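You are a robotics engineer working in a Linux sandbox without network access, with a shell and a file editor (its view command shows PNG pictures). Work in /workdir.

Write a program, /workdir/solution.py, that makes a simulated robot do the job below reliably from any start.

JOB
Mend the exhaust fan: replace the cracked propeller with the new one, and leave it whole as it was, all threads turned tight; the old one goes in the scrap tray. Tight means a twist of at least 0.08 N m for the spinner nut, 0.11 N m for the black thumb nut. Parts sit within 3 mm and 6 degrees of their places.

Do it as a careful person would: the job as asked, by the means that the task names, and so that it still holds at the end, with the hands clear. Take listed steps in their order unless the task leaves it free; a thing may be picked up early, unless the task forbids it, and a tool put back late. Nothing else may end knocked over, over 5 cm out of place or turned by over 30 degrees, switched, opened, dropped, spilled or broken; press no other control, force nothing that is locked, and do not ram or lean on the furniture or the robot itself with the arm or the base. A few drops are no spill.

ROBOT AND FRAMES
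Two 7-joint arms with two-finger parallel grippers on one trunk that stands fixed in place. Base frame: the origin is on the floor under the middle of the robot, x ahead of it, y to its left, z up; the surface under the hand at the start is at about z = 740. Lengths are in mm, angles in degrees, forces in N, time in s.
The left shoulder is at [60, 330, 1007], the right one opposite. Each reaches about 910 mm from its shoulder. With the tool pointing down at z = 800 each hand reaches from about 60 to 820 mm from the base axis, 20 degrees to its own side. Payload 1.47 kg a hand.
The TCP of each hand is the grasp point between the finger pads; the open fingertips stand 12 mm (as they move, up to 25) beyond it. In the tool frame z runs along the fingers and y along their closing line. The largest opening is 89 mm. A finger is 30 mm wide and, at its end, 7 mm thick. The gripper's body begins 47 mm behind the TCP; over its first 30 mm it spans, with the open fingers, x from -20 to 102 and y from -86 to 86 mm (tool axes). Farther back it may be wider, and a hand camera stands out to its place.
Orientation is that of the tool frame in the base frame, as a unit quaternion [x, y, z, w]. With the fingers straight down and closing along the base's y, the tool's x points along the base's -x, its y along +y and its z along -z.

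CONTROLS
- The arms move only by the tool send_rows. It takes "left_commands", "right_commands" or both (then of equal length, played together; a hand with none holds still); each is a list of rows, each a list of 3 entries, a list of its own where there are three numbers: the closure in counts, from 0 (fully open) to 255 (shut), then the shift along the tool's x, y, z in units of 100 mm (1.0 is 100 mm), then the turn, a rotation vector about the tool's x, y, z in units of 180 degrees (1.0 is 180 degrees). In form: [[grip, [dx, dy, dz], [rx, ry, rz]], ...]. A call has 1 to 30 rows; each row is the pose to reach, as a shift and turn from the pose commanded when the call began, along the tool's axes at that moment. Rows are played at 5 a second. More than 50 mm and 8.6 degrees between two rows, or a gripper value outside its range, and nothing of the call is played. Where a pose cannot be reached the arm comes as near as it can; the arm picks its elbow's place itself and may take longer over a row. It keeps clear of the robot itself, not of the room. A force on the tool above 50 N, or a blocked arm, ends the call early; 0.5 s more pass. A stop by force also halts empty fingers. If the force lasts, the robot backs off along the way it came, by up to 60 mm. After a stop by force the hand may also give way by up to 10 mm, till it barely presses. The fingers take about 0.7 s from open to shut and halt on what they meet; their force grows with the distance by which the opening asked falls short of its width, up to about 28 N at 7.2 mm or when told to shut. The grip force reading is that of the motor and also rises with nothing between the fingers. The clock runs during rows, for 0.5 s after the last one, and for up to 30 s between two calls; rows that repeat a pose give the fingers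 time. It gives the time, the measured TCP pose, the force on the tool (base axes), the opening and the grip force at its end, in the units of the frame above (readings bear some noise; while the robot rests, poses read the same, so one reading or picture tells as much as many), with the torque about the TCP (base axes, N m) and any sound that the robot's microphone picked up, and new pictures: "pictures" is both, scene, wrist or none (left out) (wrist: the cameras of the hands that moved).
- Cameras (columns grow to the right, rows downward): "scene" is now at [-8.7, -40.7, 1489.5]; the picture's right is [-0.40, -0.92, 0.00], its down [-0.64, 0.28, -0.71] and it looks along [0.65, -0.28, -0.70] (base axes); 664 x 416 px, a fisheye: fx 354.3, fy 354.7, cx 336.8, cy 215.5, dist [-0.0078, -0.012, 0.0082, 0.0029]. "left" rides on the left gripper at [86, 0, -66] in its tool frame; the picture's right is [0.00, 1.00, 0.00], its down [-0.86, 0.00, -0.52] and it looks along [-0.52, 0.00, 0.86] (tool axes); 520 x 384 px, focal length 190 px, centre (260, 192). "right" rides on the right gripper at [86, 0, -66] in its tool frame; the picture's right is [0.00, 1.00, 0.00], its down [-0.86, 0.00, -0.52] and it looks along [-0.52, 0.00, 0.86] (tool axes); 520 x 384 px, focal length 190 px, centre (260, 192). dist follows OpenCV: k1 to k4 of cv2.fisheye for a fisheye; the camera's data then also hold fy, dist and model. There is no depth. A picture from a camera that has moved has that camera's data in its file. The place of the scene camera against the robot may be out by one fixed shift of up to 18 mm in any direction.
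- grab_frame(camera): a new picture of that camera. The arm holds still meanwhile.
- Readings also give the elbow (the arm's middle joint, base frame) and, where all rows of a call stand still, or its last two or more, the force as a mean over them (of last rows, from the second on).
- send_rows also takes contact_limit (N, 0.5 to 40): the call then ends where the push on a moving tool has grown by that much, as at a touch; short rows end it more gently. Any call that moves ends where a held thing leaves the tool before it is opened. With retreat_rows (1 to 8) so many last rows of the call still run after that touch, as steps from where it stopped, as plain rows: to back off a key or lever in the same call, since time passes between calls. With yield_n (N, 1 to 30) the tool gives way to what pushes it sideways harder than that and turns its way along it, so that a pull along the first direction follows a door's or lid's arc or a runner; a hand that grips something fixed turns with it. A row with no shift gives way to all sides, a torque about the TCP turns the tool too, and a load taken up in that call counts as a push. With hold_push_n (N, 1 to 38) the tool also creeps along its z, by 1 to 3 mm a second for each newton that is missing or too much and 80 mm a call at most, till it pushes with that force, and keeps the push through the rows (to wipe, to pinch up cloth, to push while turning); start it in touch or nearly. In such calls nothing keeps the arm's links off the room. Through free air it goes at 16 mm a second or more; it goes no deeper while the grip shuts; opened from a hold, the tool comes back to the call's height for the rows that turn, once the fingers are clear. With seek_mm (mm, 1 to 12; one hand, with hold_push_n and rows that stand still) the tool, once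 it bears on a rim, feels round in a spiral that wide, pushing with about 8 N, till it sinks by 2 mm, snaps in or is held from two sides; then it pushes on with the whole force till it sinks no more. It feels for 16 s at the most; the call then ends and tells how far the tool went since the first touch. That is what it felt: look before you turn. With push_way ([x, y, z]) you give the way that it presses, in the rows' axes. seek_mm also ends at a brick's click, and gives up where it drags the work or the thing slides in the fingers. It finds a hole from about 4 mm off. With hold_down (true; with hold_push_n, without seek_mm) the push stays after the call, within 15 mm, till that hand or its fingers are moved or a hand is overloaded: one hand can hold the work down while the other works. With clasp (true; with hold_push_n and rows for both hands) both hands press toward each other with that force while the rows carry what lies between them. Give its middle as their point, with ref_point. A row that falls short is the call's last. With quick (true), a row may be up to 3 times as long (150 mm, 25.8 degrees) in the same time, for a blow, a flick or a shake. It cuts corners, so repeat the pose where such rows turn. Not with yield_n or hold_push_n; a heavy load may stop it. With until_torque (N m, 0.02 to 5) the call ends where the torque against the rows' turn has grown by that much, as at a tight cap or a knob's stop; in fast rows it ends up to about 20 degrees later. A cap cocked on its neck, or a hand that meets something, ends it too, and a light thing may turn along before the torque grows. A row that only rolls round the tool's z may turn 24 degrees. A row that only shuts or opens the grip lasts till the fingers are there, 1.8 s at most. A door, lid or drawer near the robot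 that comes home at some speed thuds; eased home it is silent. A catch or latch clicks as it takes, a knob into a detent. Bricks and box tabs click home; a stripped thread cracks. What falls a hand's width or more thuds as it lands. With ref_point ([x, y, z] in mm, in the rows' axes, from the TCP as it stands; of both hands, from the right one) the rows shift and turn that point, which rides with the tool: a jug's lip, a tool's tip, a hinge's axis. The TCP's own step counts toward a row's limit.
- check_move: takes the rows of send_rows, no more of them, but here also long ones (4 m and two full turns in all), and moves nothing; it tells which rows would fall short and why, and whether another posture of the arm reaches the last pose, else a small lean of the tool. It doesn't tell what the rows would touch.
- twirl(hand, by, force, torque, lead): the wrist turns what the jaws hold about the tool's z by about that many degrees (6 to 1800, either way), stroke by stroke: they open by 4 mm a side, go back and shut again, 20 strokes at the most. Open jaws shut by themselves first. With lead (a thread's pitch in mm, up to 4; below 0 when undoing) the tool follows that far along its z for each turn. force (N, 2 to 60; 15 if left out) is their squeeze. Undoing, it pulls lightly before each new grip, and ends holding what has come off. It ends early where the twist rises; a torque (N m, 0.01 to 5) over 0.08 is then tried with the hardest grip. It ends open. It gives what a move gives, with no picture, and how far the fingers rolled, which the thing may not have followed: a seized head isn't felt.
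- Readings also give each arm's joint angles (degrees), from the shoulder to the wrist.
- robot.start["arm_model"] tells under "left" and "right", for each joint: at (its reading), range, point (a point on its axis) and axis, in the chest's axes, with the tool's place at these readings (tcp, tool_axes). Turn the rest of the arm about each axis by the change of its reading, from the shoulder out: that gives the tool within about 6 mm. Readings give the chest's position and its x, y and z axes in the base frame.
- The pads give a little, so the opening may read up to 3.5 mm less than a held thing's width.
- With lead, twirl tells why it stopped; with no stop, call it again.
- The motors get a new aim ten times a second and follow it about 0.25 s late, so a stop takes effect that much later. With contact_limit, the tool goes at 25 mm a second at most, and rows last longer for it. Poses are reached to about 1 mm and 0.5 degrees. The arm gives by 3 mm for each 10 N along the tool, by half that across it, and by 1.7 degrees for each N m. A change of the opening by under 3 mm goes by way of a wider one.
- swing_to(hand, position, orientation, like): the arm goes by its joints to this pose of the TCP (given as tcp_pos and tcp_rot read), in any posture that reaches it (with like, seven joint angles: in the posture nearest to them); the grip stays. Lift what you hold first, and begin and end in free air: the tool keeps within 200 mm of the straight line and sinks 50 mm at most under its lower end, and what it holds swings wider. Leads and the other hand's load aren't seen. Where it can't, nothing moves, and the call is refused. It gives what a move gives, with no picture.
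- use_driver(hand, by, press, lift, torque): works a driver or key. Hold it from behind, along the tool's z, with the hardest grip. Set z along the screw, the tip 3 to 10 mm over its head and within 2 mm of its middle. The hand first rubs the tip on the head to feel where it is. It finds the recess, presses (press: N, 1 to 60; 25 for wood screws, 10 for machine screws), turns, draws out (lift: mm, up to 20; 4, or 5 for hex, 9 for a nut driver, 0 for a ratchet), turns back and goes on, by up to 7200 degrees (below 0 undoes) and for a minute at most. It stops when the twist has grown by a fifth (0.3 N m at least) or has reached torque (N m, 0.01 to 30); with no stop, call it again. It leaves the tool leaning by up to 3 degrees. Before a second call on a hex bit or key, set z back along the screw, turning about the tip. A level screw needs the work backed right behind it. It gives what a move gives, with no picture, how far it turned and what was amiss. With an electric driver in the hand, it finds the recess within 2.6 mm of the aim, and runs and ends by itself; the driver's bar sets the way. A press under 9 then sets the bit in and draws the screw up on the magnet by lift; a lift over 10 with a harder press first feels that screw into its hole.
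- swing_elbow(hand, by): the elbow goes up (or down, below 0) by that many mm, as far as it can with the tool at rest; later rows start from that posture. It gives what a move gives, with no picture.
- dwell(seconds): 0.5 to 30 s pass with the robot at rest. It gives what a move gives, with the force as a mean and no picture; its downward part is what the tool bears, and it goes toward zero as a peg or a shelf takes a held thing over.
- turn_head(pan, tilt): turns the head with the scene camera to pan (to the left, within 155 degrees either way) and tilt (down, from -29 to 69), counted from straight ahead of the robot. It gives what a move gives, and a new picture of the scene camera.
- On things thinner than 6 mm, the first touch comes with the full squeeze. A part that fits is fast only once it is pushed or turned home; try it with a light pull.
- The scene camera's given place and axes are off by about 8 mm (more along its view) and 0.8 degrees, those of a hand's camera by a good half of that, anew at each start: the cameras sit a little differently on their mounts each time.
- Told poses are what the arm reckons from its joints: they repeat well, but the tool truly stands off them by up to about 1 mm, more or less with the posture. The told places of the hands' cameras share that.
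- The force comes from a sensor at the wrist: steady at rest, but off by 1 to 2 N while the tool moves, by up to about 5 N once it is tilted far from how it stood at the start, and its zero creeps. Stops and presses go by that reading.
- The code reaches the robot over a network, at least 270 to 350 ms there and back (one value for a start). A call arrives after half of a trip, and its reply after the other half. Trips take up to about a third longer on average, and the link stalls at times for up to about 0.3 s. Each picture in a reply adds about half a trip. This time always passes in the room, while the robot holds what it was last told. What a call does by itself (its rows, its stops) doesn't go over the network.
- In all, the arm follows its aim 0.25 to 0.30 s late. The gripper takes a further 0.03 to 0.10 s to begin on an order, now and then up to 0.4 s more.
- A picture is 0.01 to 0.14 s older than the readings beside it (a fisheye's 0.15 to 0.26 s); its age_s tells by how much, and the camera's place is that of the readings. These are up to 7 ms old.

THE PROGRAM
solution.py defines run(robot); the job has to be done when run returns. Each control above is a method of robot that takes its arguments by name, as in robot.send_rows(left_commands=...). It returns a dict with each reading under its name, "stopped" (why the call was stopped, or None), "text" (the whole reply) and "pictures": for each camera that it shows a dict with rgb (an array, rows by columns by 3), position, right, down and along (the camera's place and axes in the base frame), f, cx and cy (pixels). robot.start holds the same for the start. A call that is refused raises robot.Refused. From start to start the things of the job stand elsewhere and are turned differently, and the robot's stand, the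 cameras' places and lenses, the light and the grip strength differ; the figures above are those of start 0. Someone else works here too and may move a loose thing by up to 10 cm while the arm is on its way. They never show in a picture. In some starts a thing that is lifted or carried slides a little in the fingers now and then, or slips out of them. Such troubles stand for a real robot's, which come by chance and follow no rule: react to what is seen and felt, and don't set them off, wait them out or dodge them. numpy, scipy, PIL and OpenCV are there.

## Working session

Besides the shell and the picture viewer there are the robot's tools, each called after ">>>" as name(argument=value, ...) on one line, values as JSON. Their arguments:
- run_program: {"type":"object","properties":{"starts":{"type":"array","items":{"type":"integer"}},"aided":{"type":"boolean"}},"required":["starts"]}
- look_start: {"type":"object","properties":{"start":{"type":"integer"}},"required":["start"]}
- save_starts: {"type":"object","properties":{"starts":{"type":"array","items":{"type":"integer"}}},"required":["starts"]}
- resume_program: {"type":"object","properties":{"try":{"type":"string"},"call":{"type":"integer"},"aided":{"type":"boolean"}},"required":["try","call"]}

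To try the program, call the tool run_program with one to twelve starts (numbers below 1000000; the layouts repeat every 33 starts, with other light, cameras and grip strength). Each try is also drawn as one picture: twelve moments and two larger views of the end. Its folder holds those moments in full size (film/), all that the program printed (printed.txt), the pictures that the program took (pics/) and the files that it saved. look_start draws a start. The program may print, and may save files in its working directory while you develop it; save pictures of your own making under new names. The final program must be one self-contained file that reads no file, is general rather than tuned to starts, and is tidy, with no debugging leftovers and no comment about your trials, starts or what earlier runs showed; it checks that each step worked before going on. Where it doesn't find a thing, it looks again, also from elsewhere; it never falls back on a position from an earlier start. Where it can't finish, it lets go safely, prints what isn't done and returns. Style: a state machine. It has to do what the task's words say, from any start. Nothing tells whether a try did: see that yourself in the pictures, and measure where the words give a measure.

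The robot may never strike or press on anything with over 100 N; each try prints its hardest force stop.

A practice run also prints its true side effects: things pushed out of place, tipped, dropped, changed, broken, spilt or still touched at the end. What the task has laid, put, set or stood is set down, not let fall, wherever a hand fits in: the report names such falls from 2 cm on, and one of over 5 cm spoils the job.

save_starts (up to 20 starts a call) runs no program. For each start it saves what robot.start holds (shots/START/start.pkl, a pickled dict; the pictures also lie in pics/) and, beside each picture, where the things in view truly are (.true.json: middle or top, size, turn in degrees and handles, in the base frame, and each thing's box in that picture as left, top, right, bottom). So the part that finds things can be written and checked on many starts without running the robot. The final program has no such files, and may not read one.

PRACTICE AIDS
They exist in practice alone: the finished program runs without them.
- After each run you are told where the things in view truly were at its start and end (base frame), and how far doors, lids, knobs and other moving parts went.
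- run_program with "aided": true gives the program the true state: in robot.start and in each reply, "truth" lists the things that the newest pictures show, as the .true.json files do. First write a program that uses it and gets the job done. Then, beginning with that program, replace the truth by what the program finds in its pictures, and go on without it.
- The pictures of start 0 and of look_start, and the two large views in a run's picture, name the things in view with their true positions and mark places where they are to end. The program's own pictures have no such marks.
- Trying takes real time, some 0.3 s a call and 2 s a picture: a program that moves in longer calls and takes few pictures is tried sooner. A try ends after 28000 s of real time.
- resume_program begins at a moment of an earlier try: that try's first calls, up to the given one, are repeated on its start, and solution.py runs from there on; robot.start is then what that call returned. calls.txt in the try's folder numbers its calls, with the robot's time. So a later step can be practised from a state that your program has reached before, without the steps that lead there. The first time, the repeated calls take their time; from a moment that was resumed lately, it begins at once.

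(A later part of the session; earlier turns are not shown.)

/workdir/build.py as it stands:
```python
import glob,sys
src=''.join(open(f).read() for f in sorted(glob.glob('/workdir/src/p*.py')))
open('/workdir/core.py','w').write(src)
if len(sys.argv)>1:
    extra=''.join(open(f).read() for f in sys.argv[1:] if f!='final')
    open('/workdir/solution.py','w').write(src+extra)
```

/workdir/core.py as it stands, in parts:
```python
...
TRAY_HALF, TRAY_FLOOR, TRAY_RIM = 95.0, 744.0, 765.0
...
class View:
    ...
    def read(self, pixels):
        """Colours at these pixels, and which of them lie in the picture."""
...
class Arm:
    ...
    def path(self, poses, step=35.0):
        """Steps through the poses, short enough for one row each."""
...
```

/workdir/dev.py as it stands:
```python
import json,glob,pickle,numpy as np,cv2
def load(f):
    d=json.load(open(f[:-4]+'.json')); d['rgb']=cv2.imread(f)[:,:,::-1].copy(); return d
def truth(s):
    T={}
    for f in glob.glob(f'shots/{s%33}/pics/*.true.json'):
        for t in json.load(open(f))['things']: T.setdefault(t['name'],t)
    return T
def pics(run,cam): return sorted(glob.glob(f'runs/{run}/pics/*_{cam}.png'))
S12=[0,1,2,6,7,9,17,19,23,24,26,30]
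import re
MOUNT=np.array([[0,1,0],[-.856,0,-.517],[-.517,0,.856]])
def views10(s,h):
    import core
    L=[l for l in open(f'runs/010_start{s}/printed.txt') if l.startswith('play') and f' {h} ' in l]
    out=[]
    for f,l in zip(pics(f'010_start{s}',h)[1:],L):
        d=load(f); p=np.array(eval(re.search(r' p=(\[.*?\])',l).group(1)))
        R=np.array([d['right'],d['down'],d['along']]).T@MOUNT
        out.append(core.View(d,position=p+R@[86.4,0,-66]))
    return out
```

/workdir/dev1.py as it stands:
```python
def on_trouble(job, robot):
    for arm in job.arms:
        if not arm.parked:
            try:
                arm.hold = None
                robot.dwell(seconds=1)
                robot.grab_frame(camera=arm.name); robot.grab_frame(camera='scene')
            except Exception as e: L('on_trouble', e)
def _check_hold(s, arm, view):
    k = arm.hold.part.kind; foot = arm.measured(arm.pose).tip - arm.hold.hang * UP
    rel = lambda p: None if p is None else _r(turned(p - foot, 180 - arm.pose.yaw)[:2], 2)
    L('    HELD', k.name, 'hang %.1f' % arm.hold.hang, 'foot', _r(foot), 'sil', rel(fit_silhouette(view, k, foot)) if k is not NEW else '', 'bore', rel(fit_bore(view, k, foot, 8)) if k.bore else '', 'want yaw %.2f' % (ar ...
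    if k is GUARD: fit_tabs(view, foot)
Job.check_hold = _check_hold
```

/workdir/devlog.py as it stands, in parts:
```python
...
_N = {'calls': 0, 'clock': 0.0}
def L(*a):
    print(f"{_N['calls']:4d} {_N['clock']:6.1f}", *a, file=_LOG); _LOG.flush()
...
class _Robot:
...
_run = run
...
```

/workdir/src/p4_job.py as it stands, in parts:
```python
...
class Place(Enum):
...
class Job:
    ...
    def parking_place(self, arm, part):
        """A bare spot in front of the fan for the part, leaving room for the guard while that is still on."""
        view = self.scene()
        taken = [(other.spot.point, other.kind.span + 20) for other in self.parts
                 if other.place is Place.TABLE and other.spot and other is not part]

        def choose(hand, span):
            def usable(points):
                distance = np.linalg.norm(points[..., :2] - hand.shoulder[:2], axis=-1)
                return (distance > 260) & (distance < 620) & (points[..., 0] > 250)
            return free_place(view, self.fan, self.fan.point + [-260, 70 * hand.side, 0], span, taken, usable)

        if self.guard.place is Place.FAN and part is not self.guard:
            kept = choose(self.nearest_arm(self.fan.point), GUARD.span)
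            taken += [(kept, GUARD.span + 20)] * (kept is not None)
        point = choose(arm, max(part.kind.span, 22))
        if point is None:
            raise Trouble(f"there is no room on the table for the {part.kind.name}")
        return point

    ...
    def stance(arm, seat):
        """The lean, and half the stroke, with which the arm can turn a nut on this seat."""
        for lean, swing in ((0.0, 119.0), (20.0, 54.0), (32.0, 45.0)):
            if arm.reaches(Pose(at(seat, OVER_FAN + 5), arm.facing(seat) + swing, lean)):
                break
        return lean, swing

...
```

```bash
cd /workdir && python3 - <<'E'
import re
p='src/p4_job.py'; s=open(p).read()
s=s.replace("((0.0, 119.0), (20.0, 54.0), (32.0, 45.0))","((0.0, 119.0), (22.0, 54.0), (32.0, 45.0))")
s=s.replace("""                 if other.place is Place.TABLE and other.spot and other is not part]

""","""                 if other.place is Place.TABLE and other.spot and other is not part]
        taken += [(self.tray.point, 1.42 * TRAY_HALF)] if self.tray else []

""")
s=s.replace("return (distance > 260) & (distance < 620) & (points[..., 0] > 250)","return (distance > 260) & (distance < 620) & (points[..., 0] > max(250, self.fan.point[0] - 370))")
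open(p,'w').write(s)
E
python3 build.py devlog.py dev1.py && python3 -c "import solution" && rm -f log.txt && python3 - <<'E'
import sys; sys.path.insert(0,'/workdir')
from dev import *
for s in range(33):
    T=truth(s)
    print(s, [ (k.split()[-1], [round(x) for x in v.get('centre',v.get('top'))[:2]]) for k,v in T.items() if k in('exhaust fan','new propeller','scrap')])
E
```

```text
0 [('propeller', [419, -167]), ('scrap', [703, -138]), ('fan', [600, 140])]
1 [('propeller', [427, -68]), ('scrap', [757, -139]), ('fan', [650, 90])]
2 [('propeller', [433, -251]), ('scrap', [674, -192]), ('fan', [600, 40])]
3 [('propeller', [486, -160]), ('scrap', [716, -206]), ('fan', [600, 90])]
4 [('propeller', [418, -132]), ('scrap', [755, -188]), ('fan', [650, 90])]
5 [('propeller', [486, -168]), ('scrap', [742, -210]), ('fan', [650, 90])]
6 [('propeller', [362, -107]), ('scrap', [730, -131]), ('fan', [600, 140])]
7 [('propeller', [426, -34]), ('scrap', [728, -170]), ('fan', [650, 90])]
8 [('propeller', [401, -193]), ('scrap', [696, -231]), ('fan', [600, 40])]
9 [('propeller', [526, -297]), ('scrap', [772, -250]), ('fan', [650, -10])]
10 [('propeller', [459, -182]), ('scrap', [735, -191]), ('fan', [650, 90])]
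11 [('propeller', [517, -196]), ('scrap', [766, -181]), ('fan', [650, 90])]
12 [('propeller', [511, -315]), ('scrap', [752, -259]), ('fan', [650, -10])]
13 [('propeller', [516, -165]), ('scrap', [722, -150]), ('fan', [600, 90])]
14 [('propeller', [463, -154]), ('scrap', [762, -180]), ('fan', [650, 90])]
15 [('propeller', [424, -286]), ('scrap', [726, -291]), ('fan', [600, -10])]
16 [('propeller', [514, -165]), ('scrap', [718, -168]), ('fan', [650, 90])]
17 [('propeller', [478, -302]), ('scrap', [712, -305]), ('fan', [600, -60])]
18 [('propeller', [448, -258]), ('scrap', [713, -300]), ('fan', [600, -10])]
19 [('propeller', [552, -210]), ('scrap', [775, -224]), ('fan', [650, 40])]
20 [('propeller', [459, -123]), ('scrap', [722, -100]), ('fan', [600, 140])]
21 [('propeller', [427, -123]), ('scrap', [696, -216]), ('fan', [650, 90])]
22 [('propeller', [409, -312]), ('scrap', [704, -329]), ('fan', [600, -60])]
23 [('propeller', [441, -227]), ('scrap', [766, -342]), ('fan', [650, -60])]
24 [('propeller', [558, -150]), ('scrap', [760, -188]), ('fan', [650, 90])]
25 [('propeller', [405, -119]), ('scrap', [729, -135]), ('fan', [600, 90])]
26 [('propeller', [423, -210]), ('scrap', [680, -183]), ('fan', [600, 40])]
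27 [('propeller', [425, -117]), ('scrap', [731, -143]), ('fan', [650, 90])]
28 [('propeller', [507, -305]), ('scrap', [729, -255]), ('fan', [600, -10])]
29 [('propeller', [373, -79]), ('scrap', [715, -225]), ('fan', [600, 40])]
30 [('propeller', [401, -261]), ('scrap', [665, -267]), ('fan', [600, -10])]
31 [('propeller', [493, -266]), ('scrap', [772, -250]), ('fan', [650, -10])]
32 [('propeller', [509, -155]), ('scrap', [759, -153]), ('fan', [650, 90])]
```

>>> run_program(starts=[0,1,2,7,23,17], aided=true)

```text
start 0: the program crashed; ended at 28 s after 7 calls; force stops 0; side effects: none; picture: runs/011_start0/film.png
truly, at the start (base frame, mm): new propeller middle [419.0, -167.0, 753.0], turned -67.0 degrees; small wire guard middle [600.0, 140.0, 817.0], turned -90.0 degrees; spinner nut middle [600.0, 140.0, 801.0], turned -90.0 degrees; black thumb nut middle [514.0, 226.0, 810.0], turned -90.0 degrees; black thumb nut middle [686.0, 54.0, 810.0], turned -90.0 degrees; cracked propeller middle [600.0, 140.0, 780.0], turned -90.0 degrees; scrap top [703.0, -138.0, 744.0], turned -84.0 degrees; exhaust fan middle [600.0, 140.0, 776.0], turned -90.0 degrees
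truly, at the end (base frame, mm): new propeller middle [419.0, -167.0, 753.0], turned -67.0 degrees; small wire guard middle [600.0, 140.0, 817.0], turned -90.0 degrees; spinner nut middle [600.0, 140.0, 801.0], turned -90.0 degrees; black thumb nut middle [514.0, 226.0, 810.0], turned -90.0 degrees; cracked propeller middle [600.0, 140.0, 780.0], turned -90.0 degrees; scrap top [703.0, -138.0, 744.0], turned -84.0 degrees; exhaust fan middle [600.0, 140.0, 776.0], turned -90.0 degrees; red cross screwdriver middle [450.0, -484.0, 811.0], turned -90.0 degrees; tool block middle [450.0, -485.0, 763.0], turned -90.0 degrees; pinion spindle middle [450.0, -580.0, 779.0], turned -90.0 degrees; worm gear middle [540.0, -540.0, 745.0], turned -92.0 degrees; parts block middle [450.0, -615.0, 750.0], turned -90.0 degrees; large spur gear middle [450.0, -640.0, 774.0], turned -90.0 degrees; yellow t-shirt middle [686.0, 550.0, 742.0], its own corners (two of the hem, then the upper outer ends) [[443.0, 700.0, 742.0], [467.0, 368.0, 742.0], [818.0, 307.0, 743.0], [783.0, 810.0, 743.0]], the middle of its top edge [889.0, 565.0, 742.0], 100% lying open; shaft rest middle [640.0, -540.0, 750.0], turned -90.0 degrees; lid screw middle [450.0, -730.0, 761.0], turned -90.0 degrees
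obot_link.py", line 74, in <module>
  File "solution.py", line 1364, in run
    _run(_Robot(robot)); print('calls', _N['calls'], 'clock', _N['clock'])
    ~~~~^^^^^^^^^^^^^^^
  File "solution.py", line 1282, in run
    state = actions[state]()
  File "solution.py", line 1353, in g
    try: return f(s, *a, **k)
                ~^^^^^^^^^^^^
  File "solution.py", line 1191, in nuts_off
    self.take_off_nut(nut)
    ~~~~~~~~~~~~~~~~~^^^^^
  File "solution.py", line 1147, in take_off_nut
    self.hover(arm, lambda: Pose(at(self.seat(part), OVER_FAN + 5), arm.facing(self.seat(part)), lean))
    ~~~~~~~~~~^^^^^^^^^^^^^^^^^^^^^^^^^^^^^^^^^^^^^^^^^^^^^^^^^^^^^^^^^^^^^^^^^^^^^^^^^^^^^^^^^^^^^^^^^
  File "solution.py", line 886, in hover
    view = self.look_from(arm, pose_over_fan())
  File "solution.py", line 850, in look_from
    return arm.look(*self.route(arm, goal))
           ~~~~~~~~^^^^^^^^^^^^^^^^^^^^^^^^
  File "solution.py", line 1338, in _logged_look
    v = _look(s, *p)
  File "solution.py", line 712, in look
    self.play(steps + steps[-1:] * 2, pictures="wrist")
    ~~~~~~~~~^^^^^^^^^^^^^^^^^^^^^^^^^^^^^^^^^^^^^^^^^^
  File "solution.py", line 1328, in _logged_play
    try: return _play(s, steps, loaded, **o)
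                ~~~~~^^^^^^^^^^^^^^^^^^^^^^^
  File "solution.py", line 682, in play
    self.take_readings(self.robot.send_rows(**{self.name + "_commands": rows}, **options))
                       ~~~~~~~~~~~~~~~~~~~~^^^^^^^^^^^^^^^^^^^^^^^^^^^^^^^^^^^^^^^^^^^^^^
  File "solution.py", line 1320, in g
    L('    truth', '; '.join(f"{_SHORT.get(t['name'], t['name'])} {' '.join('%g' % v for v in t.get('centre', t.get('top')))} y{t.get('yaw'):g}" + (f" TILT{t['tilt']}" if t.get('tilt') else '') for t in r['truth']))
                   ~~~~~~~~~^^^^^^^^^^^^^^^^^^^^^^^^^^^^^^^^^^^^^^^^^^^^^^^^^^^^^^^^^^^^^^^^^^^^^^^^^^^^^^^^^^^^^^^^^^^^^^^^^^^^^^^^^^^^^^^^^^^^^^^^^^^^^^^^^^^^^^^^^^^^^^^^^^^^^^^^^^^^^^^^^^^^^^^^^^^^^^^^^^^^^^^^^^
  File "solution.py", line 1320, in <genexpr>
    L('    truth', '; '.join(f"{_SHORT.get(t['name'], t['name'])} {' '.join('%g' % v for v in t.get('centre', t.get('top')))} y{t.get('yaw'):g}" + (f" TILT{t['tilt']}" if t.get('tilt') else '') for t in r['truth']))
                                                                                                                               ^^^^^^^^^^^^^^^^
TypeError: unsupported format string passed to NoneType.__format__

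start 1: the program crashed; ended at 9 s after 3 calls; force stops 0; side effects: none; picture: runs/011_start1/film.png
truly, at the start (base frame, mm): new propeller middle [427.0, -68.0, 753.0], turned -156.0 degrees; small wire guard middle [650.0, 90.0, 817.0], turned -90.0 degrees; spinner nut middle [650.0, 90.0, 801.0], turned -90.0 degrees; black thumb nut middle [564.0, 176.0, 810.0], turned -90.0 degrees; black thumb nut middle [736.0, 4.0, 810.0], turned -90.0 degrees; cracked propeller middle [650.0, 90.0, 780.0], turned -90.0 degrees; scrap top [757.0, -139.0, 744.0], turned -89.0 degrees; exhaust fan middle [650.0, 90.0, 776.0], turned -90.0 degrees; scrap tray middle [757.0, -139.0, 752.0], turned -89.0 degrees
truly, at the end (base frame, mm): new propeller middle [427.0, -68.0, 753.0], turned -156.0 degrees; small wire guard middle [650.0, 90.0, 817.0], turned -90.0 degrees; spinner nut middle [650.0, 90.0, 801.0], turned -90.0 degrees; black thumb nut middle [564.0, 176.0, 810.0], turned -90.0 degrees; cracked propeller middle [650.0, 90.0, 780.0], turned -90.0 degrees; scrap top [757.0, -139.0, 744.0], turned -89.0 degrees; red cross screwdriver middle [500.0, -534.0, 811.0], turned -90.0 degrees; tool block middle [500.0, -535.0, 763.0], turned -90.0 degrees; pinion spindle middle [500.0, -630.0, 779.0], turned -90.0 degrees; worm gear middle [590.0, -590.0, 745.0], turned -92.0 degrees; parts block middle [500.0, -665.0, 750.0], turned -90.0 degrees; large spur gear middle [500.0, -690.0, 774.0], turned -90.0 degrees; yellow t-shirt middle [736.0, 500.0, 742.0], its own corners (two of the hem, then the upper outer ends) [[493.0, 650.0, 742.0], [517.0, 318.0, 742.0], [868.0, 257.0, 743.0], [833.0, 760.0, 743.0]], the middle of its top edge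 [939.0, 515.0, 742.0], 100% lying open
Traceback (most recent call last):
  File "solution.py", line 1364, in run
    _run(_Robot(robot)); print('calls', _N['calls'], 'clock', _N['clock'])
    ~~~~^^^^^^^^^^^^^^^
  File "solution.py", line 1282, in run
    state = actions[state]()
  File "solution.py", line 1353, in g
    try: return f(s, *a, **k)
                ~^^^^^^^^^^^^
  File "solution.py", line 1170, in survey
    view = self.scene(pan, tilt)
  File "solution.py", line 861, in scene
    view = View(self.robot.turn_head(pan=pan, tilt=tilt)["pictures"]["scene"])
                ~~~~~~~~~~~~~~~~~~~~^^^^^^^^^^^^^^^^^^^^
  File "solution.py", line 1320, in g
    L('    truth', '; '.join(f"{_SHORT.get(t['name'], t['name'])} {' '.join('%g' % v for v in t.get('centre', t.get('top')))} y{t.get('yaw'):g}" + (f" TILT{t['tilt']}" if t.get('tilt') else '') for t in r['truth']))
                   ~~~~~~~~~^^^^^^^^^^^^^^^^^^^^^^^^^^^^^^^^^^^^^^^^^^^^^^^^^^^^^^^^^^^^^^^^^^^^^^^^^^^^^^^^^^^^^^^^^^^^^^^^^^^^^^^^^^^^^^^^^^^^^^^^^^^^^^^^^^^^^^^^^^^^^^^^^^^^^^^^^^^^^^^^^^^^^^^^^^^^^^^^^^^^^^^^^^
  File "solution.py", line 1320, in <genexpr>
    L('    truth', '; '.join(f"{_SHORT.get(t['name'], t['name'])} {' '.join('%g' % v for v in t.get('centre', t.get('top')))} y{t.get('yaw'):g}" + (f" TILT{t['tilt']}" if t.get('tilt') else '') for t in r['truth']))
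                                                                                                                               ^^^^^^^^^^^^^^^^
TypeError: unsupported format string passed to NoneType.__format__

start 2: the program crashed; ended at 9 s after 3 calls; force stops 0; side effects: none; picture: runs/011_start2/film.png
truly, at the start (base frame, mm): new propeller middle [433.0, -251.0, 753.0], turned -135.0 degrees; small wire guard middle [600.0, 40.0, 817.0], turned -90.0 degrees; spinner nut middle [600.0, 40.0, 801.0], turned -90.0 degrees; black thumb nut middle [514.0, 126.0, 810.0], turned -90.0 degrees; black thumb nut middle [686.0, -46.0, 810.0], turned -90.0 degrees; cracked propeller middle [600.0, 40.0, 780.0], turned -90.0 degrees; scrap top [674.0, -192.0, 744.0], turned 84.0 degrees; exhaust fan middle [600.0, 40.0, 776.0], turned -90.0 degrees; scrap tray middle [674.0, -192.0, 752.0], turned 84.0 degrees; red cross screwdriver middle [450.0, -584.0, 811.0], turned -90.0 degrees
truly, at the end (base frame, mm): new propeller middle [433.0, -251.0, 753.0], turned -135.0 degrees; small wire guard middle [600.0, 40.0, 817.0], turned -90.0 degrees; spinner nut middle [600.0, 40.0, 801.0], turned -90.0 degrees; black thumb nut middle [514.0, 126.0, 810.0], turned -90.0 degrees; black thumb nut middle [686.0, -46.0, 810.0], turned -90.0 degrees; cracked propeller middle [600.0, 40.0, 780.0], turned -90.0 degrees; scrap top [674.0, -192.0, 744.0], turned 84.0 degrees; red cross screwdriver middle [450.0, -584.0, 811.0], turned -90.0 degrees; tool block middle [450.0, -585.0, 763.0], turned -90.0 degrees; pinion spindle middle [450.0, -680.0, 779.0], turned -90.0 degrees; worm gear middle [540.0, -640.0, 745.0], turned -92.0 degrees;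 yellow t-shirt middle [686.0, 451.0, 742.0], its own corners (two of the hem, then the upper outer ends) [[443.0, 601.0, 742.0], [467.0, 268.0, 742.0], [818.0, 207.0, 743.0], [783.0, 711.0, 743.0]], the middle of its top edge [888.0, 465.0, 742.0], 100% lying open; parts block middle [450.0, -715.0, 750.0], turned -90.0 degrees; large spur gear middle [450.0, -740.0, 774.0], turned -90.0 degrees; shaft rest middle [640.0, -640.0, 750.0], turned -90.0 degrees; scrap tray middle [674.0, -192.0, 752.0], turned 84.0 degrees
Traceback (most recent call last):
  File "solution.py", line 1364, in run
    _run(_Robot(robot)); print('calls', _N['calls'], 'clock', _N['clock'])
    ~~~~^^^^^^^^^^^^^^^
  File "solution.py", line 1282, in run
    state = actions[state]()
  File "solution.py", line 1353, in g
    try: return f(s, *a, **k)
                ~^^^^^^^^^^^^
  File "solution.py", line 1170, in survey
    view = self.scene(pan, tilt)
  File "solution.py", line 861, in scene
    view = View(self.robot.turn_head(pan=pan, tilt=tilt)["pictures"]["scene"])
                ~~~~~~~~~~~~~~~~~~~~^^^^^^^^^^^^^^^^^^^^
  File "solution.py", line 1320, in g
    L('    truth', '; '.join(f"{_SHORT.get(t['name'], t['name'])} {' '.join('%g' % v for v in t.get('centre', t.get('top')))} y{t.get('yaw'):g}" + (f" TILT{t['tilt']}" if t.get('tilt') else '') for t in r['truth']))
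                   ~~~~~~~~~^^^^^^^^^^^^^^^^^^^^^^^^^^^^^^^^^^^^^^^^^^^^^^^^^^^^^^^^^^^^^^^^^^^^^^^^^^^^^^^^^^^^^^^^^^^^^^^^^^^^^^^^^^^^^^^^^^^^^^^^^^^^^^^^^^^^^^^^^^^^^^^^^^^^^^^^^^^^^^^^^^^^^^^^^^^^^^^^^^^^^^^^^^
  File "solution.py", line 1320, in <genexpr>
    L('    truth', '; '.join(f"{_SHORT.get(t['name'], t['name'])} {' '.join('%g' % v for v in t.get('centre', t.get('top')))} y{t.get('yaw'):g}" + (f" TILT{t['tilt']}" if t.get('tilt') else '') for t in r['truth']))
                                                                                                                               ^^^^^^^^^^^^^^^^
TypeError: unsupported format string passed to NoneType.__format__

start 7: the program crashed; ended at 9 s after 3 calls; force stops 0; side effects: none; picture: runs/011_start7/film.png
truly, at the start (base frame, mm): new propeller middle [426.0, -34.0, 753.0], turned -83.0 degrees; small wire guard middle [650.0, 90.0, 817.0], turned -90.0 degrees; spinner nut middle [650.0, 90.0, 801.0], turned -90.0 degrees; black thumb nut middle [564.0, 176.0, 810.0], turned -90.0 degrees; cracked propeller middle [650.0, 90.0, 780.0], turned -90.0 degrees; scrap top [728.0, -170.0, 744.0], turned -77.0 degrees; exhaust fan middle [650.0, 90.0, 776.0], turned -90.0 degrees; red cross screwdriver middle [500.0, -533.0, 811.0], turned -90.0 degrees; scrap tray middle [728.0, -170.0, 752.0], turned -77.0 degrees
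truly, at the end (base frame, mm): new propeller middle [426.0, -34.0, 753.0], turned -83.0 degrees; small wire guard middle [650.0, 90.0, 817.0], turned -90.0 degrees; spinner nut middle [650.0, 90.0, 801.0], turned -90.0 degrees; black thumb nut middle [564.0, 176.0, 810.0], turned -90.0 degrees; cracked propeller middle [650.0, 90.0, 780.0], turned -90.0 degrees; scrap top [728.0, -170.0, 744.0], turned -77.0 degrees; red cross screwdriver middle [500.0, -533.0, 811.0], turned -90.0 degrees; tool block middle [500.0, -535.0, 763.0], turned -90.0 degrees; pinion spindle middle [500.0, -630.0, 779.0], turned -90.0 degrees; worm gear middle [590.0, -590.0, 745.0], turned -92.0 degrees; parts block middle [500.0, -665.0, 750.0], turned -90.0 degrees; large spur gear middle [500.0, -690.0, 774.0], turned -90.0 degrees; yellow t-shirt middle [736.0, 501.0, 742.0], its own corners (two of the hem, then the upper outer ends) [[493.0, 651.0, 742.0], [517.0, 318.0, 742.0], [868.0, 257.0, 743.0], [833.0, 761.0, 743.0]], the middle of its top edge [938.0, 515.0, 742.0], 100% lying open
Traceback (most recent call last):
  File "solution.py", line 1364, in run
    _run(_Robot(robot)); print('calls', _N['calls'], 'clock', _N['clock'])
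    ~~~~^^^^^^^^^^^^^^^
  File "solution.py", line 1282, in run
    state = actions[state]()
  File "solution.py", line 1353, in g
    try: return f(s, *a, **k)
                ~^^^^^^^^^^^^
  File "solution.py", line 1170, in survey
    view = self.scene(pan, tilt)
  File "solution.py", line 861, in scene
    view = View(self.robot.turn_head(pan=pan, tilt=tilt)["pictures"]["scene"])
                ~~~~~~~~~~~~~~~~~~~~^^^^^^^^^^^^^^^^^^^^
  File "solution.py", line 1320, in g
    L('    truth', '; '.join(f"{_SHORT.get(t['name'], t['name'])} {' '.join('%g' % v for v in t.get('centre', t.get('top')))} y{t.get('yaw'):g}" + (f" TILT{t['tilt']}" if t.get('tilt') else '') for t in r['truth']))
                   ~~~~~~~~~^^^^^^^^^^^^^^^^^^^^^^^^^^^^^^^^^^^^^^^^^^^^^^^^^^^^^^^^^^^^^^^^^^^^^^^^^^^^^^^^^^^^^^^^^^^^^^^^^^^^^^^^^^^^^^^^^^^^^^^^^^^^^^^^^^^^^^^^^^^^^^^^^^^^^^^^^^^^^^^^^^^^^^^^^^^^^^^^^^^^^^^^^^
  File "solution.py", line 1320, in <genexpr>
    L('    truth', '; '.join(f"{_SHORT.get(t['name'], t['name'])} {' '.join('%g' % v for v in t.get('centre', t.get('top')))} y{t.get('yaw'):g}" + (f" TILT{t['tilt']}" if t.get('tilt') else '') for t in r['truth']))
                                                                                                                               ^^^^^^^^^^^^^^^^
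TypeError: unsupported format string passed to NoneType.__format__

start 23: the program crashed; ended at 10 s after 3 calls; force stops 0; side effects: none; picture: runs/011_start23/film.png
truly, at the start (base frame, mm): new propeller middle [441.0, -227.0, 753.0], turned -91.0 degrees; small wire guard middle [650.0, -60.0, 817.0], turned -90.0 degrees; spinner nut middle [650.0, -60.0, 801.0], turned -90.0 degrees; black thumb nut middle [564.0, 26.0, 810.0], turned -90.0 degrees; black thumb nut middle [736.0, -146.0, 810.0], turned -90.0 degrees; cracked propeller middle [650.0, -60.0, 780.0], turned -90.0 degrees; scrap top [766.0, -342.0, 744.0], turned -80.0 degrees; exhaust fan middle [650.0, -60.0, 776.0], turned -90.0 degrees
truly, at the end (base frame, mm): new propeller middle [441.0, -227.0, 753.0], turned -91.0 degrees; small wire guard middle [650.0, -60.0, 817.0], turned -90.0 degrees; spinner nut middle [650.0, -60.0, 801.0], turned -90.0 degrees; black thumb nut middle [564.0, 26.0, 810.0], turned -90.0 degrees; cracked propeller middle [650.0, -60.0, 780.0], turned -90.0 degrees; scrap top [766.0, -342.0, 744.0], turned -80.0 degrees; red cross screwdriver middle [500.0, -683.0, 811.0], turned -90.0 degrees; tool block middle [500.0, -685.0, 763.0], turned -90.0 degrees; yellow t-shirt middle [736.0, 351.0, 742.0], its own corners (two of the hem, then the upper outer ends) [[493.0, 501.0, 742.0], [517.0, 168.0, 742.0], [868.0, 107.0, 743.0], [833.0, 611.0, 743.0]], the middle of its top edge [938.0, 365.0, 742.0], 100% lying open
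Traceback (most recent call last):
  File "solution.py", line 1364, in run
    _run(_Robot(robot)); print('calls', _N['calls'], 'clock', _N['clock'])
    ~~~~^^^^^^^^^^^^^^^
  File "solution.py", line 1282, in run
    state = actions[state]()
  File "solution.py", line 1353, in g
    try: return f(s, *a, **k)
                ~^^^^^^^^^^^^
  File "solution.py", line 1170, in survey
    view = self.scene(pan, tilt)
  File "solution.py", line 861, in scene
    view = View(self.robot.turn_head(pan=pan, tilt=tilt)["pictures"]["scene"])
                ~~~~~~~~~~~~~~~~~~~~^^^^^^^^^^^^^^^^^^^^
  File "solution.py", line 1320, in g
    L('    truth', '; '.join(f"{_SHORT.get(t['name'], t['name'])} {' '.join('%g' % v for v in t.get('centre', t.get('top')))} y{t.get('yaw'):g}" + (f" TILT{t['tilt']}" if t.get('tilt') else '') for t in r['truth']))
                   ~~~~~~~~~^^^^^^^^^^^^^^^^^^^^^^^^^^^^^^^^^^^^^^^^^^^^^^^^^^^^^^^^^^^^^^^^^^^^^^^^^^^^^^^^^^^^^^^^^^^^^^^^^^^^^^^^^^^^^^^^^^^^^^^^^^^^^^^^^^^^^^^^^^^^^^^^^^^^^^^^^^^^^^^^^^^^^^^^^^^^^^^^^^^^^^^^^^
  File "solution.py", line 1320, in <genexpr>
    L('    truth', '; '.join(f"{_SHORT.get(t['name'], t['name'])} {' '.join('%g' % v for v in t.get('centre', t.get('top')))} y{t.get('yaw'):g}" + (f" TILT{t['tilt']}" if t.get('tilt') else '') for t in r['truth']))
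                                                                                                                               ^^^^^^^^^^^^^^^^
TypeError: unsupported format string passed to NoneType.__format__

start 17: the program crashed; ended at 9 s after 3 calls; force stops 0; side effects: none; picture: runs/011_start17/film.png
truly, at the start (base frame, mm): new propeller middle [478.0, -302.0, 753.0], turned -157.0 degrees; small wire guard middle [600.0, -60.0, 817.0], turned -90.0 degrees; spinner nut middle [600.0, -60.0, 801.0], turned -90.0 degrees; black thumb nut middle [514.0, 26.0, 810.0], turned -90.0 degrees; black thumb nut middle [686.0, -146.0, 810.0], turned -90.0 degrees; cracked propeller middle [600.0, -60.0, 780.0], turned -90.0 degrees; scrap top [712.0, -305.0, 744.0], turned -85.0 degrees; exhaust fan middle [600.0, -60.0, 776.0], turned -90.0 degrees
truly, at the end (base frame, mm): new propeller middle [478.0, -302.0, 753.0], turned -157.0 degrees; small wire guard middle [600.0, -60.0, 817.0], turned -90.0 degrees; spinner nut middle [600.0, -60.0, 801.0], turned -90.0 degrees; black thumb nut middle [514.0, 26.0, 810.0], turned -90.0 degrees; black thumb nut middle [686.0, -146.0, 810.0], turned -90.0 degrees; cracked propeller middle [600.0, -60.0, 780.0], turned -90.0 degrees; scrap top [712.0, -305.0, 744.0], turned -85.0 degrees; red cross screwdriver middle [450.0, -684.0, 811.0], turned -90.0 degrees; tool block middle [450.0, -685.0, 763.0], turned -90.0 degrees; yellow t-shirt middle [686.0, 351.0, 742.0], its own corners (two of the hem, then the upper outer ends) [[443.0, 501.0, 742.0], [467.0, 168.0, 742.0], [818.0, 107.0, 743.0], [783.0, 611.0, 743.0]], the middle of its top edge [888.0, 365.0, 742.0], 100% lying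 open; scrap tray middle [712.0, -305.0, 752.0], turned -85.0 degrees; pinion spindle middle [450.0, -780.0, 779.0], turned -90.0 degrees
Traceback (most recent call last):
  File "solution.py", line 1364, in run
    _run(_Robot(robot)); print('calls', _N['calls'], 'clock', _N['clock'])
    ~~~~^^^^^^^^^^^^^^^
  File "solution.py", line 1282, in run
    state = actions[state]()
  File "solution.py", line 1353, in g
    try: return f(s, *a, **k)
                ~^^^^^^^^^^^^
  File "solution.py", line 1170, in survey
    view = self.scene(pan, tilt)
  File "solution.py", line 861, in scene
    view = View(self.robot.turn_head(pan=pan, tilt=tilt)["pictures"]["scene"])
                ~~~~~~~~~~~~~~~~~~~~^^^^^^^^^^^^^^^^^^^^
  File "solution.py", line 1320, in g
    L('    truth', '; '.join(f"{_SHORT.get(t['name'], t['name'])} {' '.join('%g' % v for v in t.get('centre', t.get('top')))} y{t.get('yaw'):g}" + (f" TILT{t['tilt']}" if t.get('tilt') else '') for t in r['truth']))
                   ~~~~~~~~~^^^^^^^^^^^^^^^^^^^^^^^^^^^^^^^^^^^^^^^^^^^^^^^^^^^^^^^^^^^^^^^^^^^^^^^^^^^^^^^^^^^^^^^^^^^^^^^^^^^^^^^^^^^^^^^^^^^^^^^^^^^^^^^^^^^^^^^^^^^^^^^^^^^^^^^^^^^^^^^^^^^^^^^^^^^^^^^^^^^^^^^^^^
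  File "solution.py", line 1320, in <genexpr>
    L('    truth', '; '.join(f"{_SHORT.get(t['name'], t['name'])} {' '.join('%g' % v for v in t.get('centre', t.get('top')))} y{t.get('yaw'):g}" + (f" TILT{t['tilt']}" if t.get('tilt') else '') for t in r['truth']))
                                                                                                                               ^^^^^^^^^^^^^^^^
TypeError: unsupported format string passed to NoneType.__format__
```

```bash
cd /workdir && python3 - <<'E'
p='devlog.py'; s=open(p).read()
s=s.replace("""y{t.get('yaw'):g}" + (f" TILT{t['tilt']}" if t.get('tilt') else '') for t in r['truth']))""","""y{t.get('yaw')}" + (f" TILT{t['tilt']}" if t.get('tilt') else '') for t in r['truth'] if t['name'] in _SHORT))""")
s=s.replace("""    _run(_Robot(robot)); print('calls', _N['calls'], 'clock', _N['clock'])""","""    try: _run(_Robot(robot))
    except Exception as e: L(traceback.format_exc()); print('CRASH', repr(e)[:200])
    print('calls', _N['calls'], 'clock', _N['clock'])""")
open(p,'w').write(s)
E
python3 build.py devlog.py dev1.py && python3 -c "import solution" && rm -f log.txt; cat runs/011_start0/log.txt | cut -c1-250 | head -30; cat shots/0/pics/000_scene.true.json | head -c 1200
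```

```text
   0    0.0 SURVEY 
   1    3.7 swing_to []
   2    7.6 swing_to []
   3    9.1     truth new 419 -167 753 y-67; guard 600 140 817 y-90; spin 600 140 801 y-90; nut 514 226 810 y-90; nut 686 54 810 y-90; old 600 140 780 y-90; tray 703 -138 744 y-84; red cross screwdriver 450 -484 811 y-90 TILT1; tool block 450 -485 76
   3    9.1 turn_head 
   4   14.2     truth new 419 -167 753 y-67; guard 600 140 817 y-90; spin 600 140 801 y-90; nut 514 226 810 y-90; nut 686 54 810 y-90; old 600 140 780 y-90; tray 703 -138 744 y-84; fan 600 140 776 y-90; red cross screwdriver 450 -484 811 y-90 TILT1; 
   4   14.2   look l n20 <[619.7 179.8 932.7] 62.3 0> e[0.3 0.6 -1.6] F[-0.2 0.1 -0.1] Tz0.0 w88.8 J1/7=7/-100 
   5   18.5     truth new 419 -167 753 y-67; guard 600 140 817 y-90; spin 600 140 801 y-90; nut 514 226 810 y-90; nut 686 54 810 y-90; old 600 140 780 y-90; tray 703 -138 744 y-84; fan 600 140 776 y-90; red cross screwdriver 450 -484 811 y-90 TILT1; 
   5   18.5   look l n16 <[528.5 168.5 899.8] 160.8 20> e[-0.5 0.4 0.5] F[-0.3 -0.2 0.1] Tz0.01 w88.8 J1/7=10/-1 
   6   22.8     truth new 419 -167 753 y-67; guard 600 140 817 y-90; spin 600 140 801 y-90; nut 514 226 810 y-90; nut 686 54 810 y-90; old 600 140 780 y-90; tray 703 -138 744 y-84; fan 600 140 776 y-90; red cross screwdriver 450 -484 811 y-90 TILT1; 
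   6   22.8   look l n16 <[592.7 102.7 904.4] 260.5 0> e[0.0 -0.0 -0.8] F[-0.1 0.1 0.0] Tz-0.01 w88.8 J1/7=18/106 
   6   22.8     calibrate(([598.0 136.0 802.0] 45.00)) -> ([0.18 -4.89 -0.33 -0.25 -0.31 0.49],([600.12 140.21 802.00] 45.38))
   6   22.8     spot_tray([550.0 0.0 740.0], 480, 0.30) -> ([702.84 -139.08 744.00] 8.00)
   6   22.8     spot_part(new propeller, [550.0 0.0 740.0], 480) -> [409.00 -177.00 740.00]
   6   22.8 NUTS_OFF 
   7   27.8   look l n15 <[592.7 102.7 904.4] 260.5 0> e[79.2 -122.9 54.4] F[-0.1 0.1 0.0] Tz-0.01 w88.8 J1/7=18/106 
   7   27.8 TROUBLE nuts_off TypeError('unsupported format string passed to NoneType.__format__')
   7   27.8 Traceback (most recent call last):
  File "solution.py", line 1353, in g
    try: return f(s, *a, **k)
                ~^^^^^^^^^^^^
  File "solution.py", line 1191, in nuts_off
    self.take_off_nut(nut)
    ~~~~~~~~~~~~~~~~~^^^^^
  File "solution.py", line 1147, in take_off_nut
    self.hover(arm, lambda: Pose(at(self.seat(part), OVER_FAN + 5), arm.facing(self.seat(part)), lean))
    ~~~~~~~~~~^^^^^^^^^^^^^^^^^^^^^^^^^^^^^^^^^^^^^^^^^^^^^^^^^^^^^^^^^^^^^^^^^^^^^^^^^^^^^^^^^^^^^^^^^
  File "solution.py", line 886, in hover
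    view = self.look_from(arm, pose_over_fan())
  File "solution.py", line 850, in look_from
{"time_s": 0.0, "things": [{"name": "new propeller", "centre": [419.0, -167.0, 753.0], "size": [150.0, 150.0, 26.0], "yaw": -67.0, "tilt": 0, "foot_top_z": [740.0, 766.0], "box": [282, 281, 343, 333]}, {"name": "small wire guard", "centre": [600.0, 140.0, 817.0], "size": [187.0, 187.0, 30.0], "yaw": -90.0, "tilt": 0, "foot_top_z": [802.0, 832.0], "box": [137, 241, 206, 315]}, {"name": "spinner nut", "centre": [600.0, 140.0, 801.0], "size": [23.0, 23.0, 16.0], "yaw": -90.0, "tilt": 0, "foot_top_z": [793.0, 809.0]}, {"name": "black thumb nut", "centre": [514.0, 226.0, 810.0], "size": [21.0, 21.0, 12.0], "yaw": -90.0, "tilt": 0, "foot_top_z": [804.0, 816.0], "box": [136, 304, 148, 316]}, {"name": "black thumb nut", "centre": [686.0, 54.0, 810.0], "size": [21.0, 21.0, 12.0], "yaw": -90.0, "tilt": 0, "foot_top_z": [804.0, 816.0], "box": [192, 233, 202, 244]}, {"name": "cracked propeller", "centre": [600.0, 140.0, 780.0], "size": [150.0, 150.0, 26.0], "yaw": -90.0, "tilt": 0, "foot_top_z": [767.0, 793.0], "box": [147, 259, 203, 304]}, {"name": "scrap", "top": [703.0, -138.0, 744.0], "size": [184.0, 184.0], "yaw": -84.0}, {"name": "exhaust fan", "centre": [600.0, 140.0, 776.0], "size": [2
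```

>>> run_program(starts=[0,1,2,7,23,17], aided=true)

```text
start 0: the program ran to its end; ended at 222 s after 66 calls; force stops 0; side effects: none; picture: runs/012_start0/film.png
truly, at the start (base frame, mm): new propeller middle [419.0, -167.0, 753.0], turned -67.0 degrees; small wire guard middle [600.0, 140.0, 817.0], turned -90.0 degrees; spinner nut middle [600.0, 140.0, 801.0], turned -90.0 degrees; black thumb nut middle [514.0, 226.0, 810.0], turned -90.0 degrees; black thumb nut middle [686.0, 54.0, 810.0], turned -90.0 degrees; cracked propeller middle [600.0, 140.0, 780.0], turned -90.0 degrees; scrap top [703.0, -138.0, 744.0], turned -84.0 degrees; exhaust fan middle [600.0, 140.0, 776.0], turned -90.0 degrees
truly, at the end (base frame, mm): new propeller middle [419.0, -167.0, 753.0], turned -67.0 degrees; small wire guard middle [599.0, 140.0, 817.0], turned -90.0 degrees; black thumb nut middle [387.0, 420.0, 746.0], turned 44.0 degrees; black thumb nut middle [361.0, -8.0, 746.0], turned -2.0 degrees; scrap top [703.0, -138.0, 744.0], turned -84.0 degrees; red cross screwdriver middle [450.0, -484.0, 811.0], turned -90.0 degrees; tool block middle [450.0, -485.0, 763.0], turned -90.0 degrees; exhaust fan middle [599.0, 140.0, 776.0], turned -90.0 degrees; pinion spindle middle [450.0, -580.0, 779.0], turned -90.0 degrees; worm gear middle [540.0, -540.0, 745.0], turned -92.0 degrees; parts block middle [450.0, -615.0, 750.0], turned -90.0 degrees; large spur gear middle [450.0, -640.0, 774.0], turned -90.0 degrees; scrap tray middle [703.0, -138.0, 752.0], turned -84.0 degrees; shaft rest middle [640.0, -540.0, 750.0], turned -90.0 degrees; lid screw middle [450.0, -730.0, 761.0], turned -90.0 degrees; gear box housing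 middle [580.0, -690.0, 767.0], turned -90.0 degrees
Could not undo the thumb nuts: the thumb nut left the fingers
calls 66 clock 220.6

start 1: the program ran to its end; ended at 733 s after 231 calls; force stops 1, the hardest at 50 N; side effects: none; picture: runs/012_start1/film.png
truly, at the start (base frame, mm): new propeller middle [427.0, -68.0, 753.0], turned -156.0 degrees; small wire guard middle [650.0, 90.0, 817.0], turned -90.0 degrees; spinner nut middle [650.0, 90.0, 801.0], turned -90.0 degrees; black thumb nut middle [564.0, 176.0, 810.0], turned -90.0 degrees; black thumb nut middle [736.0, 4.0, 810.0], turned -90.0 degrees; cracked propeller middle [650.0, 90.0, 780.0], turned -90.0 degrees; scrap top [757.0, -139.0, 744.0], turned -89.0 degrees; exhaust fan middle [650.0, 90.0, 776.0], turned -90.0 degrees; scrap tray middle [757.0, -139.0, 752.0], turned -89.0 degrees
truly, at the end (base frame, mm): new propeller middle [647.0, 91.0, 780.0], turned -179.0 degrees; small wire guard middle [648.0, 91.0, 817.0], turned -90.0 degrees; black thumb nut middle [285.0, 14.0, 746.0], turned -24.0 degrees; black thumb nut middle [409.0, 412.0, 746.0], turned -105.0 degrees; cracked propeller middle [767.0, -137.0, 757.0], turned -111.0 degrees; scrap top [757.0, -139.0, 744.0], turned -89.0 degrees; red cross screwdriver middle [500.0, -534.0, 811.0], turned -90.0 degrees; tool block middle [500.0, -535.0, 763.0], turned -90.0 degrees; pinion spindle middle [500.0, -630.0, 779.0], turned -90.0 degrees; parts block middle [500.0, -665.0, 750.0], turned -90.0 degrees; large spur gear middle [500.0, -690.0, 774.0], turned -90.0 degrees; shaft rest middle [690.0, -590.0, 750.0], turned -90.0 degrees
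Could not tighten the thumb nuts: the left hand did not get there: out of reach
calls 231 clock 731.7

start 2: the program ran to its end; ended at 673 s after 210 calls; force stops 0; side effects: none; picture: runs/012_start2/film.png
truly, at the start (base frame, mm): new propeller middle [433.0, -251.0, 753.0], turned -135.0 degrees; small wire guard middle [600.0, 40.0, 817.0], turned -90.0 degrees; spinner nut middle [600.0, 40.0, 801.0], turned -90.0 degrees; black thumb nut middle [514.0, 126.0, 810.0], turned -90.0 degrees; black thumb nut middle [686.0, -46.0, 810.0], turned -90.0 degrees; cracked propeller middle [600.0, 40.0, 780.0], turned -90.0 degrees; scrap top [674.0, -192.0, 744.0], turned 84.0 degrees; exhaust fan middle [600.0, 40.0, 776.0], turned -90.0 degrees; scrap tray middle [674.0, -192.0, 752.0], turned 84.0 degrees; red cross screwdriver middle [450.0, -584.0, 811.0], turned -90.0 degrees
truly, at the end (base frame, mm): new propeller middle [598.0, 41.0, 780.0], turned -90.0 degrees; small wire guard middle [598.0, 40.0, 817.0], turned -90.0 degrees; black thumb nut middle [370.0, 325.0, 746.0], turned 37.0 degrees; black thumb nut middle [339.0, -110.0, 746.0], turned 21.0 degrees; cracked propeller middle [678.0, -193.0, 757.0], turned -113.0 degrees; scrap top [674.0, -192.0, 744.0], turned 84.0 degrees; red cross screwdriver middle [450.0, -584.0, 811.0], turned -90.0 degrees; tool block middle [450.0, -585.0, 763.0], turned -90.0 degrees; pinion spindle middle [450.0, -680.0, 779.0], turned -90.0 degrees; parts block middle [450.0, -715.0, 750.0], turned -90.0 degrees; large spur gear middle [450.0, -740.0, 774.0], turned -90.0 degrees; scrap tray middle [674.0, -192.0, 752.0], turned 84.0 degrees
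Could not tighten the thumb nuts: the left hand did not get there: out of reach
calls 210 clock 672.0

start 7: the program ran to its end; ended at 287 s after 86 calls; force stops 0; side effects: none; picture: runs/012_start7/film.png
truly, at the start (base frame, mm): new propeller middle [426.0, -34.0, 753.0], turned -83.0 degrees; small wire guard middle [650.0, 90.0, 817.0], turned -90.0 degrees; spinner nut middle [650.0, 90.0, 801.0], turned -90.0 degrees; black thumb nut middle [564.0, 176.0, 810.0], turned -90.0 degrees; cracked propeller middle [650.0, 90.0, 780.0], turned -90.0 degrees; scrap top [728.0, -170.0, 744.0], turned -77.0 degrees; exhaust fan middle [650.0, 90.0, 776.0], turned -90.0 degrees; red cross screwdriver middle [500.0, -533.0, 811.0], turned -90.0 degrees; scrap tray middle [728.0, -170.0, 752.0], turned -77.0 degrees
truly, at the end (base frame, mm): new propeller middle [426.0, -34.0, 753.0], turned -83.0 degrees; small wire guard middle [650.0, 88.0, 817.0], turned -90.0 degrees; spinner nut middle [649.0, 89.0, 801.0], turned -90.0 degrees; black thumb nut middle [286.0, 45.0, 746.0], turned -19.0 degrees; black thumb nut middle [652.0, 126.0, 826.0], turned -83.0 degrees; cracked propeller middle [649.0, 89.0, 780.0], turned -90.0 degrees; scrap top [728.0, -170.0, 744.0], turned -77.0 degrees; exhaust fan middle [649.0, 89.0, 776.0], turned -90.0 degrees; red cross screwdriver middle [500.0, -533.0, 811.0], turned -90.0 degrees; tool block middle [500.0, -535.0, 763.0], turned -90.0 degrees; yellow t-shirt middle [736.0, 501.0, 742.0], its own corners (two of the hem, then the upper outer ends) [[493.0, 651.0, 742.0], [517.0, 318.0, 742.0], [868.0, 257.0, 743.0], [833.0, 761.0, 743.0]], the middle of its top edge [938.0, 515.0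, 742.0], 100% lying open; pinion spindle middle [500.0, -630.0, 779.0], turned -90.0 degrees; worm gear middle [590.0, -590.0, 745.0], turned -92.0 degrees; parts block middle [500.0, -665.0, 750.0], turned -90.0 degrees; large spur gear middle [500.0, -690.0, 774.0], turned -90.0 degrees; scrap tray middle [728.0, -170.0, 752.0], turned -77.0 degrees
Could not undo the thumb nuts: the thumb nut left the fingers
calls 86 clock 285.6

start 23: the program ran to its end; ended at 329 s after 98 calls; force stops 0; side effects: vf nut1 is still touched; picture: runs/012_start23/film.png
truly, at the start (base frame, mm): new propeller middle [441.0, -227.0, 753.0], turned -91.0 degrees; small wire guard middle [650.0, -60.0, 817.0], turned -90.0 degrees; spinner nut middle [650.0, -60.0, 801.0], turned -90.0 degrees; black thumb nut middle [564.0, 26.0, 810.0], turned -90.0 degrees; black thumb nut middle [736.0, -146.0, 810.0], turned -90.0 degrees; cracked propeller middle [650.0, -60.0, 780.0], turned -90.0 degrees; scrap top [766.0, -342.0, 744.0], turned -80.0 degrees; exhaust fan middle [650.0, -60.0, 776.0], turned -90.0 degrees
truly, at the end (base frame, mm): new propeller middle [441.0, -227.0, 753.0], turned -91.0 degrees; small wire guard middle [651.0, -59.0, 817.0], turned -90.0 degrees; black thumb nut middle [289.0, -159.0, 746.0], turned -24.0 degrees; black thumb nut middle [319.0, -224.0, 791.0], turned -29.0 degrees; cracked propeller middle [650.0, -59.0, 780.0], turned -90.0 degrees; scrap top [766.0, -342.0, 744.0], turned -80.0 degrees; exhaust fan middle [650.0, -59.0, 776.0], turned -90.0 degrees; yellow t-shirt middle [736.0, 351.0, 742.0], its own corners (two of the hem, then the upper outer ends) [[493.0, 501.0, 742.0], [517.0, 168.0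, 742.0], [868.0, 107.0, 743.0], [833.0, 611.0, 743.0]], the middle of its top edge [938.0, 365.0, 742.0], 100% lying open
Could not undo the thumb nuts: the right hand did not get there: out of reach
calls 98 clock 328.2

start 17: the program ran to its end; ended at 395 s after 123 calls; force stops 0; side effects: vf cracked is still touched; picture: runs/012_start17/film.png
truly, at the start (base frame, mm): new propeller middle [478.0, -302.0, 753.0], turned -157.0 degrees; small wire guard middle [600.0, -60.0, 817.0], turned -90.0 degrees; spinner nut middle [600.0, -60.0, 801.0], turned -90.0 degrees; black thumb nut middle [514.0, 26.0, 810.0], turned -90.0 degrees; black thumb nut middle [686.0, -146.0, 810.0], turned -90.0 degrees; cracked propeller middle [600.0, -60.0, 780.0], turned -90.0 degrees; scrap top [712.0, -305.0, 744.0], turned -85.0 degrees; exhaust fan middle [600.0, -60.0, 776.0], turned -90.0 degrees
truly, at the end (base frame, mm): new propeller middle [478.0, -302.0, 753.0], turned -157.0 degrees; small wire guard middle [338.0, -74.0, 755.0], turned -90.0 degrees; spinner nut middle [318.0, -378.0, 748.0], turned -30.0 degrees; black thumb nut middle [365.0, 140.0, 746.0], turned 10.0 degrees; black thumb nut middle [320.0, -278.0, 746.0], turned 11.0 degrees; cracked propeller middle [635.0, -316.0, 778.0], turned -115.0 degrees; scrap top [712.0, -305.0, 744.0], turned -85.0 degrees; scrap tray middle [712.0, -305.0, 752.0], turned -85.0 degrees; exhaust fan middle [598.0, -59.0, 776.0], turned -90.0 degrees; leaflet middle [939.0, -150.0, 873.0], turned -90.0 degrees; yellow t-shirt middle [686.0, 351.0, 742.0], its own corners (two of the hem, then the upper outer ends) [[443.0, 501.0, 742.0], [467.0, 168.0, 742.0], [818.0, 107.0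, 743.0], [783.0, 611.0, 743.0]], the middle of its top edge [888.0, 365.0, 742.0], 100% lying open; red cross screwdriver middle [450.0, -684.0, 811.0], turned -90.0 degrees; tool block middle [450.0, -685.0, 763.0], turned -90.0 degrees; worm gear middle [540.0, -740.0, 745.0], turned -92.0 degrees
Could not put the cracked propeller in the scrap tray: the cracked propeller did not come to stand
calls 123 clock 393.8
```

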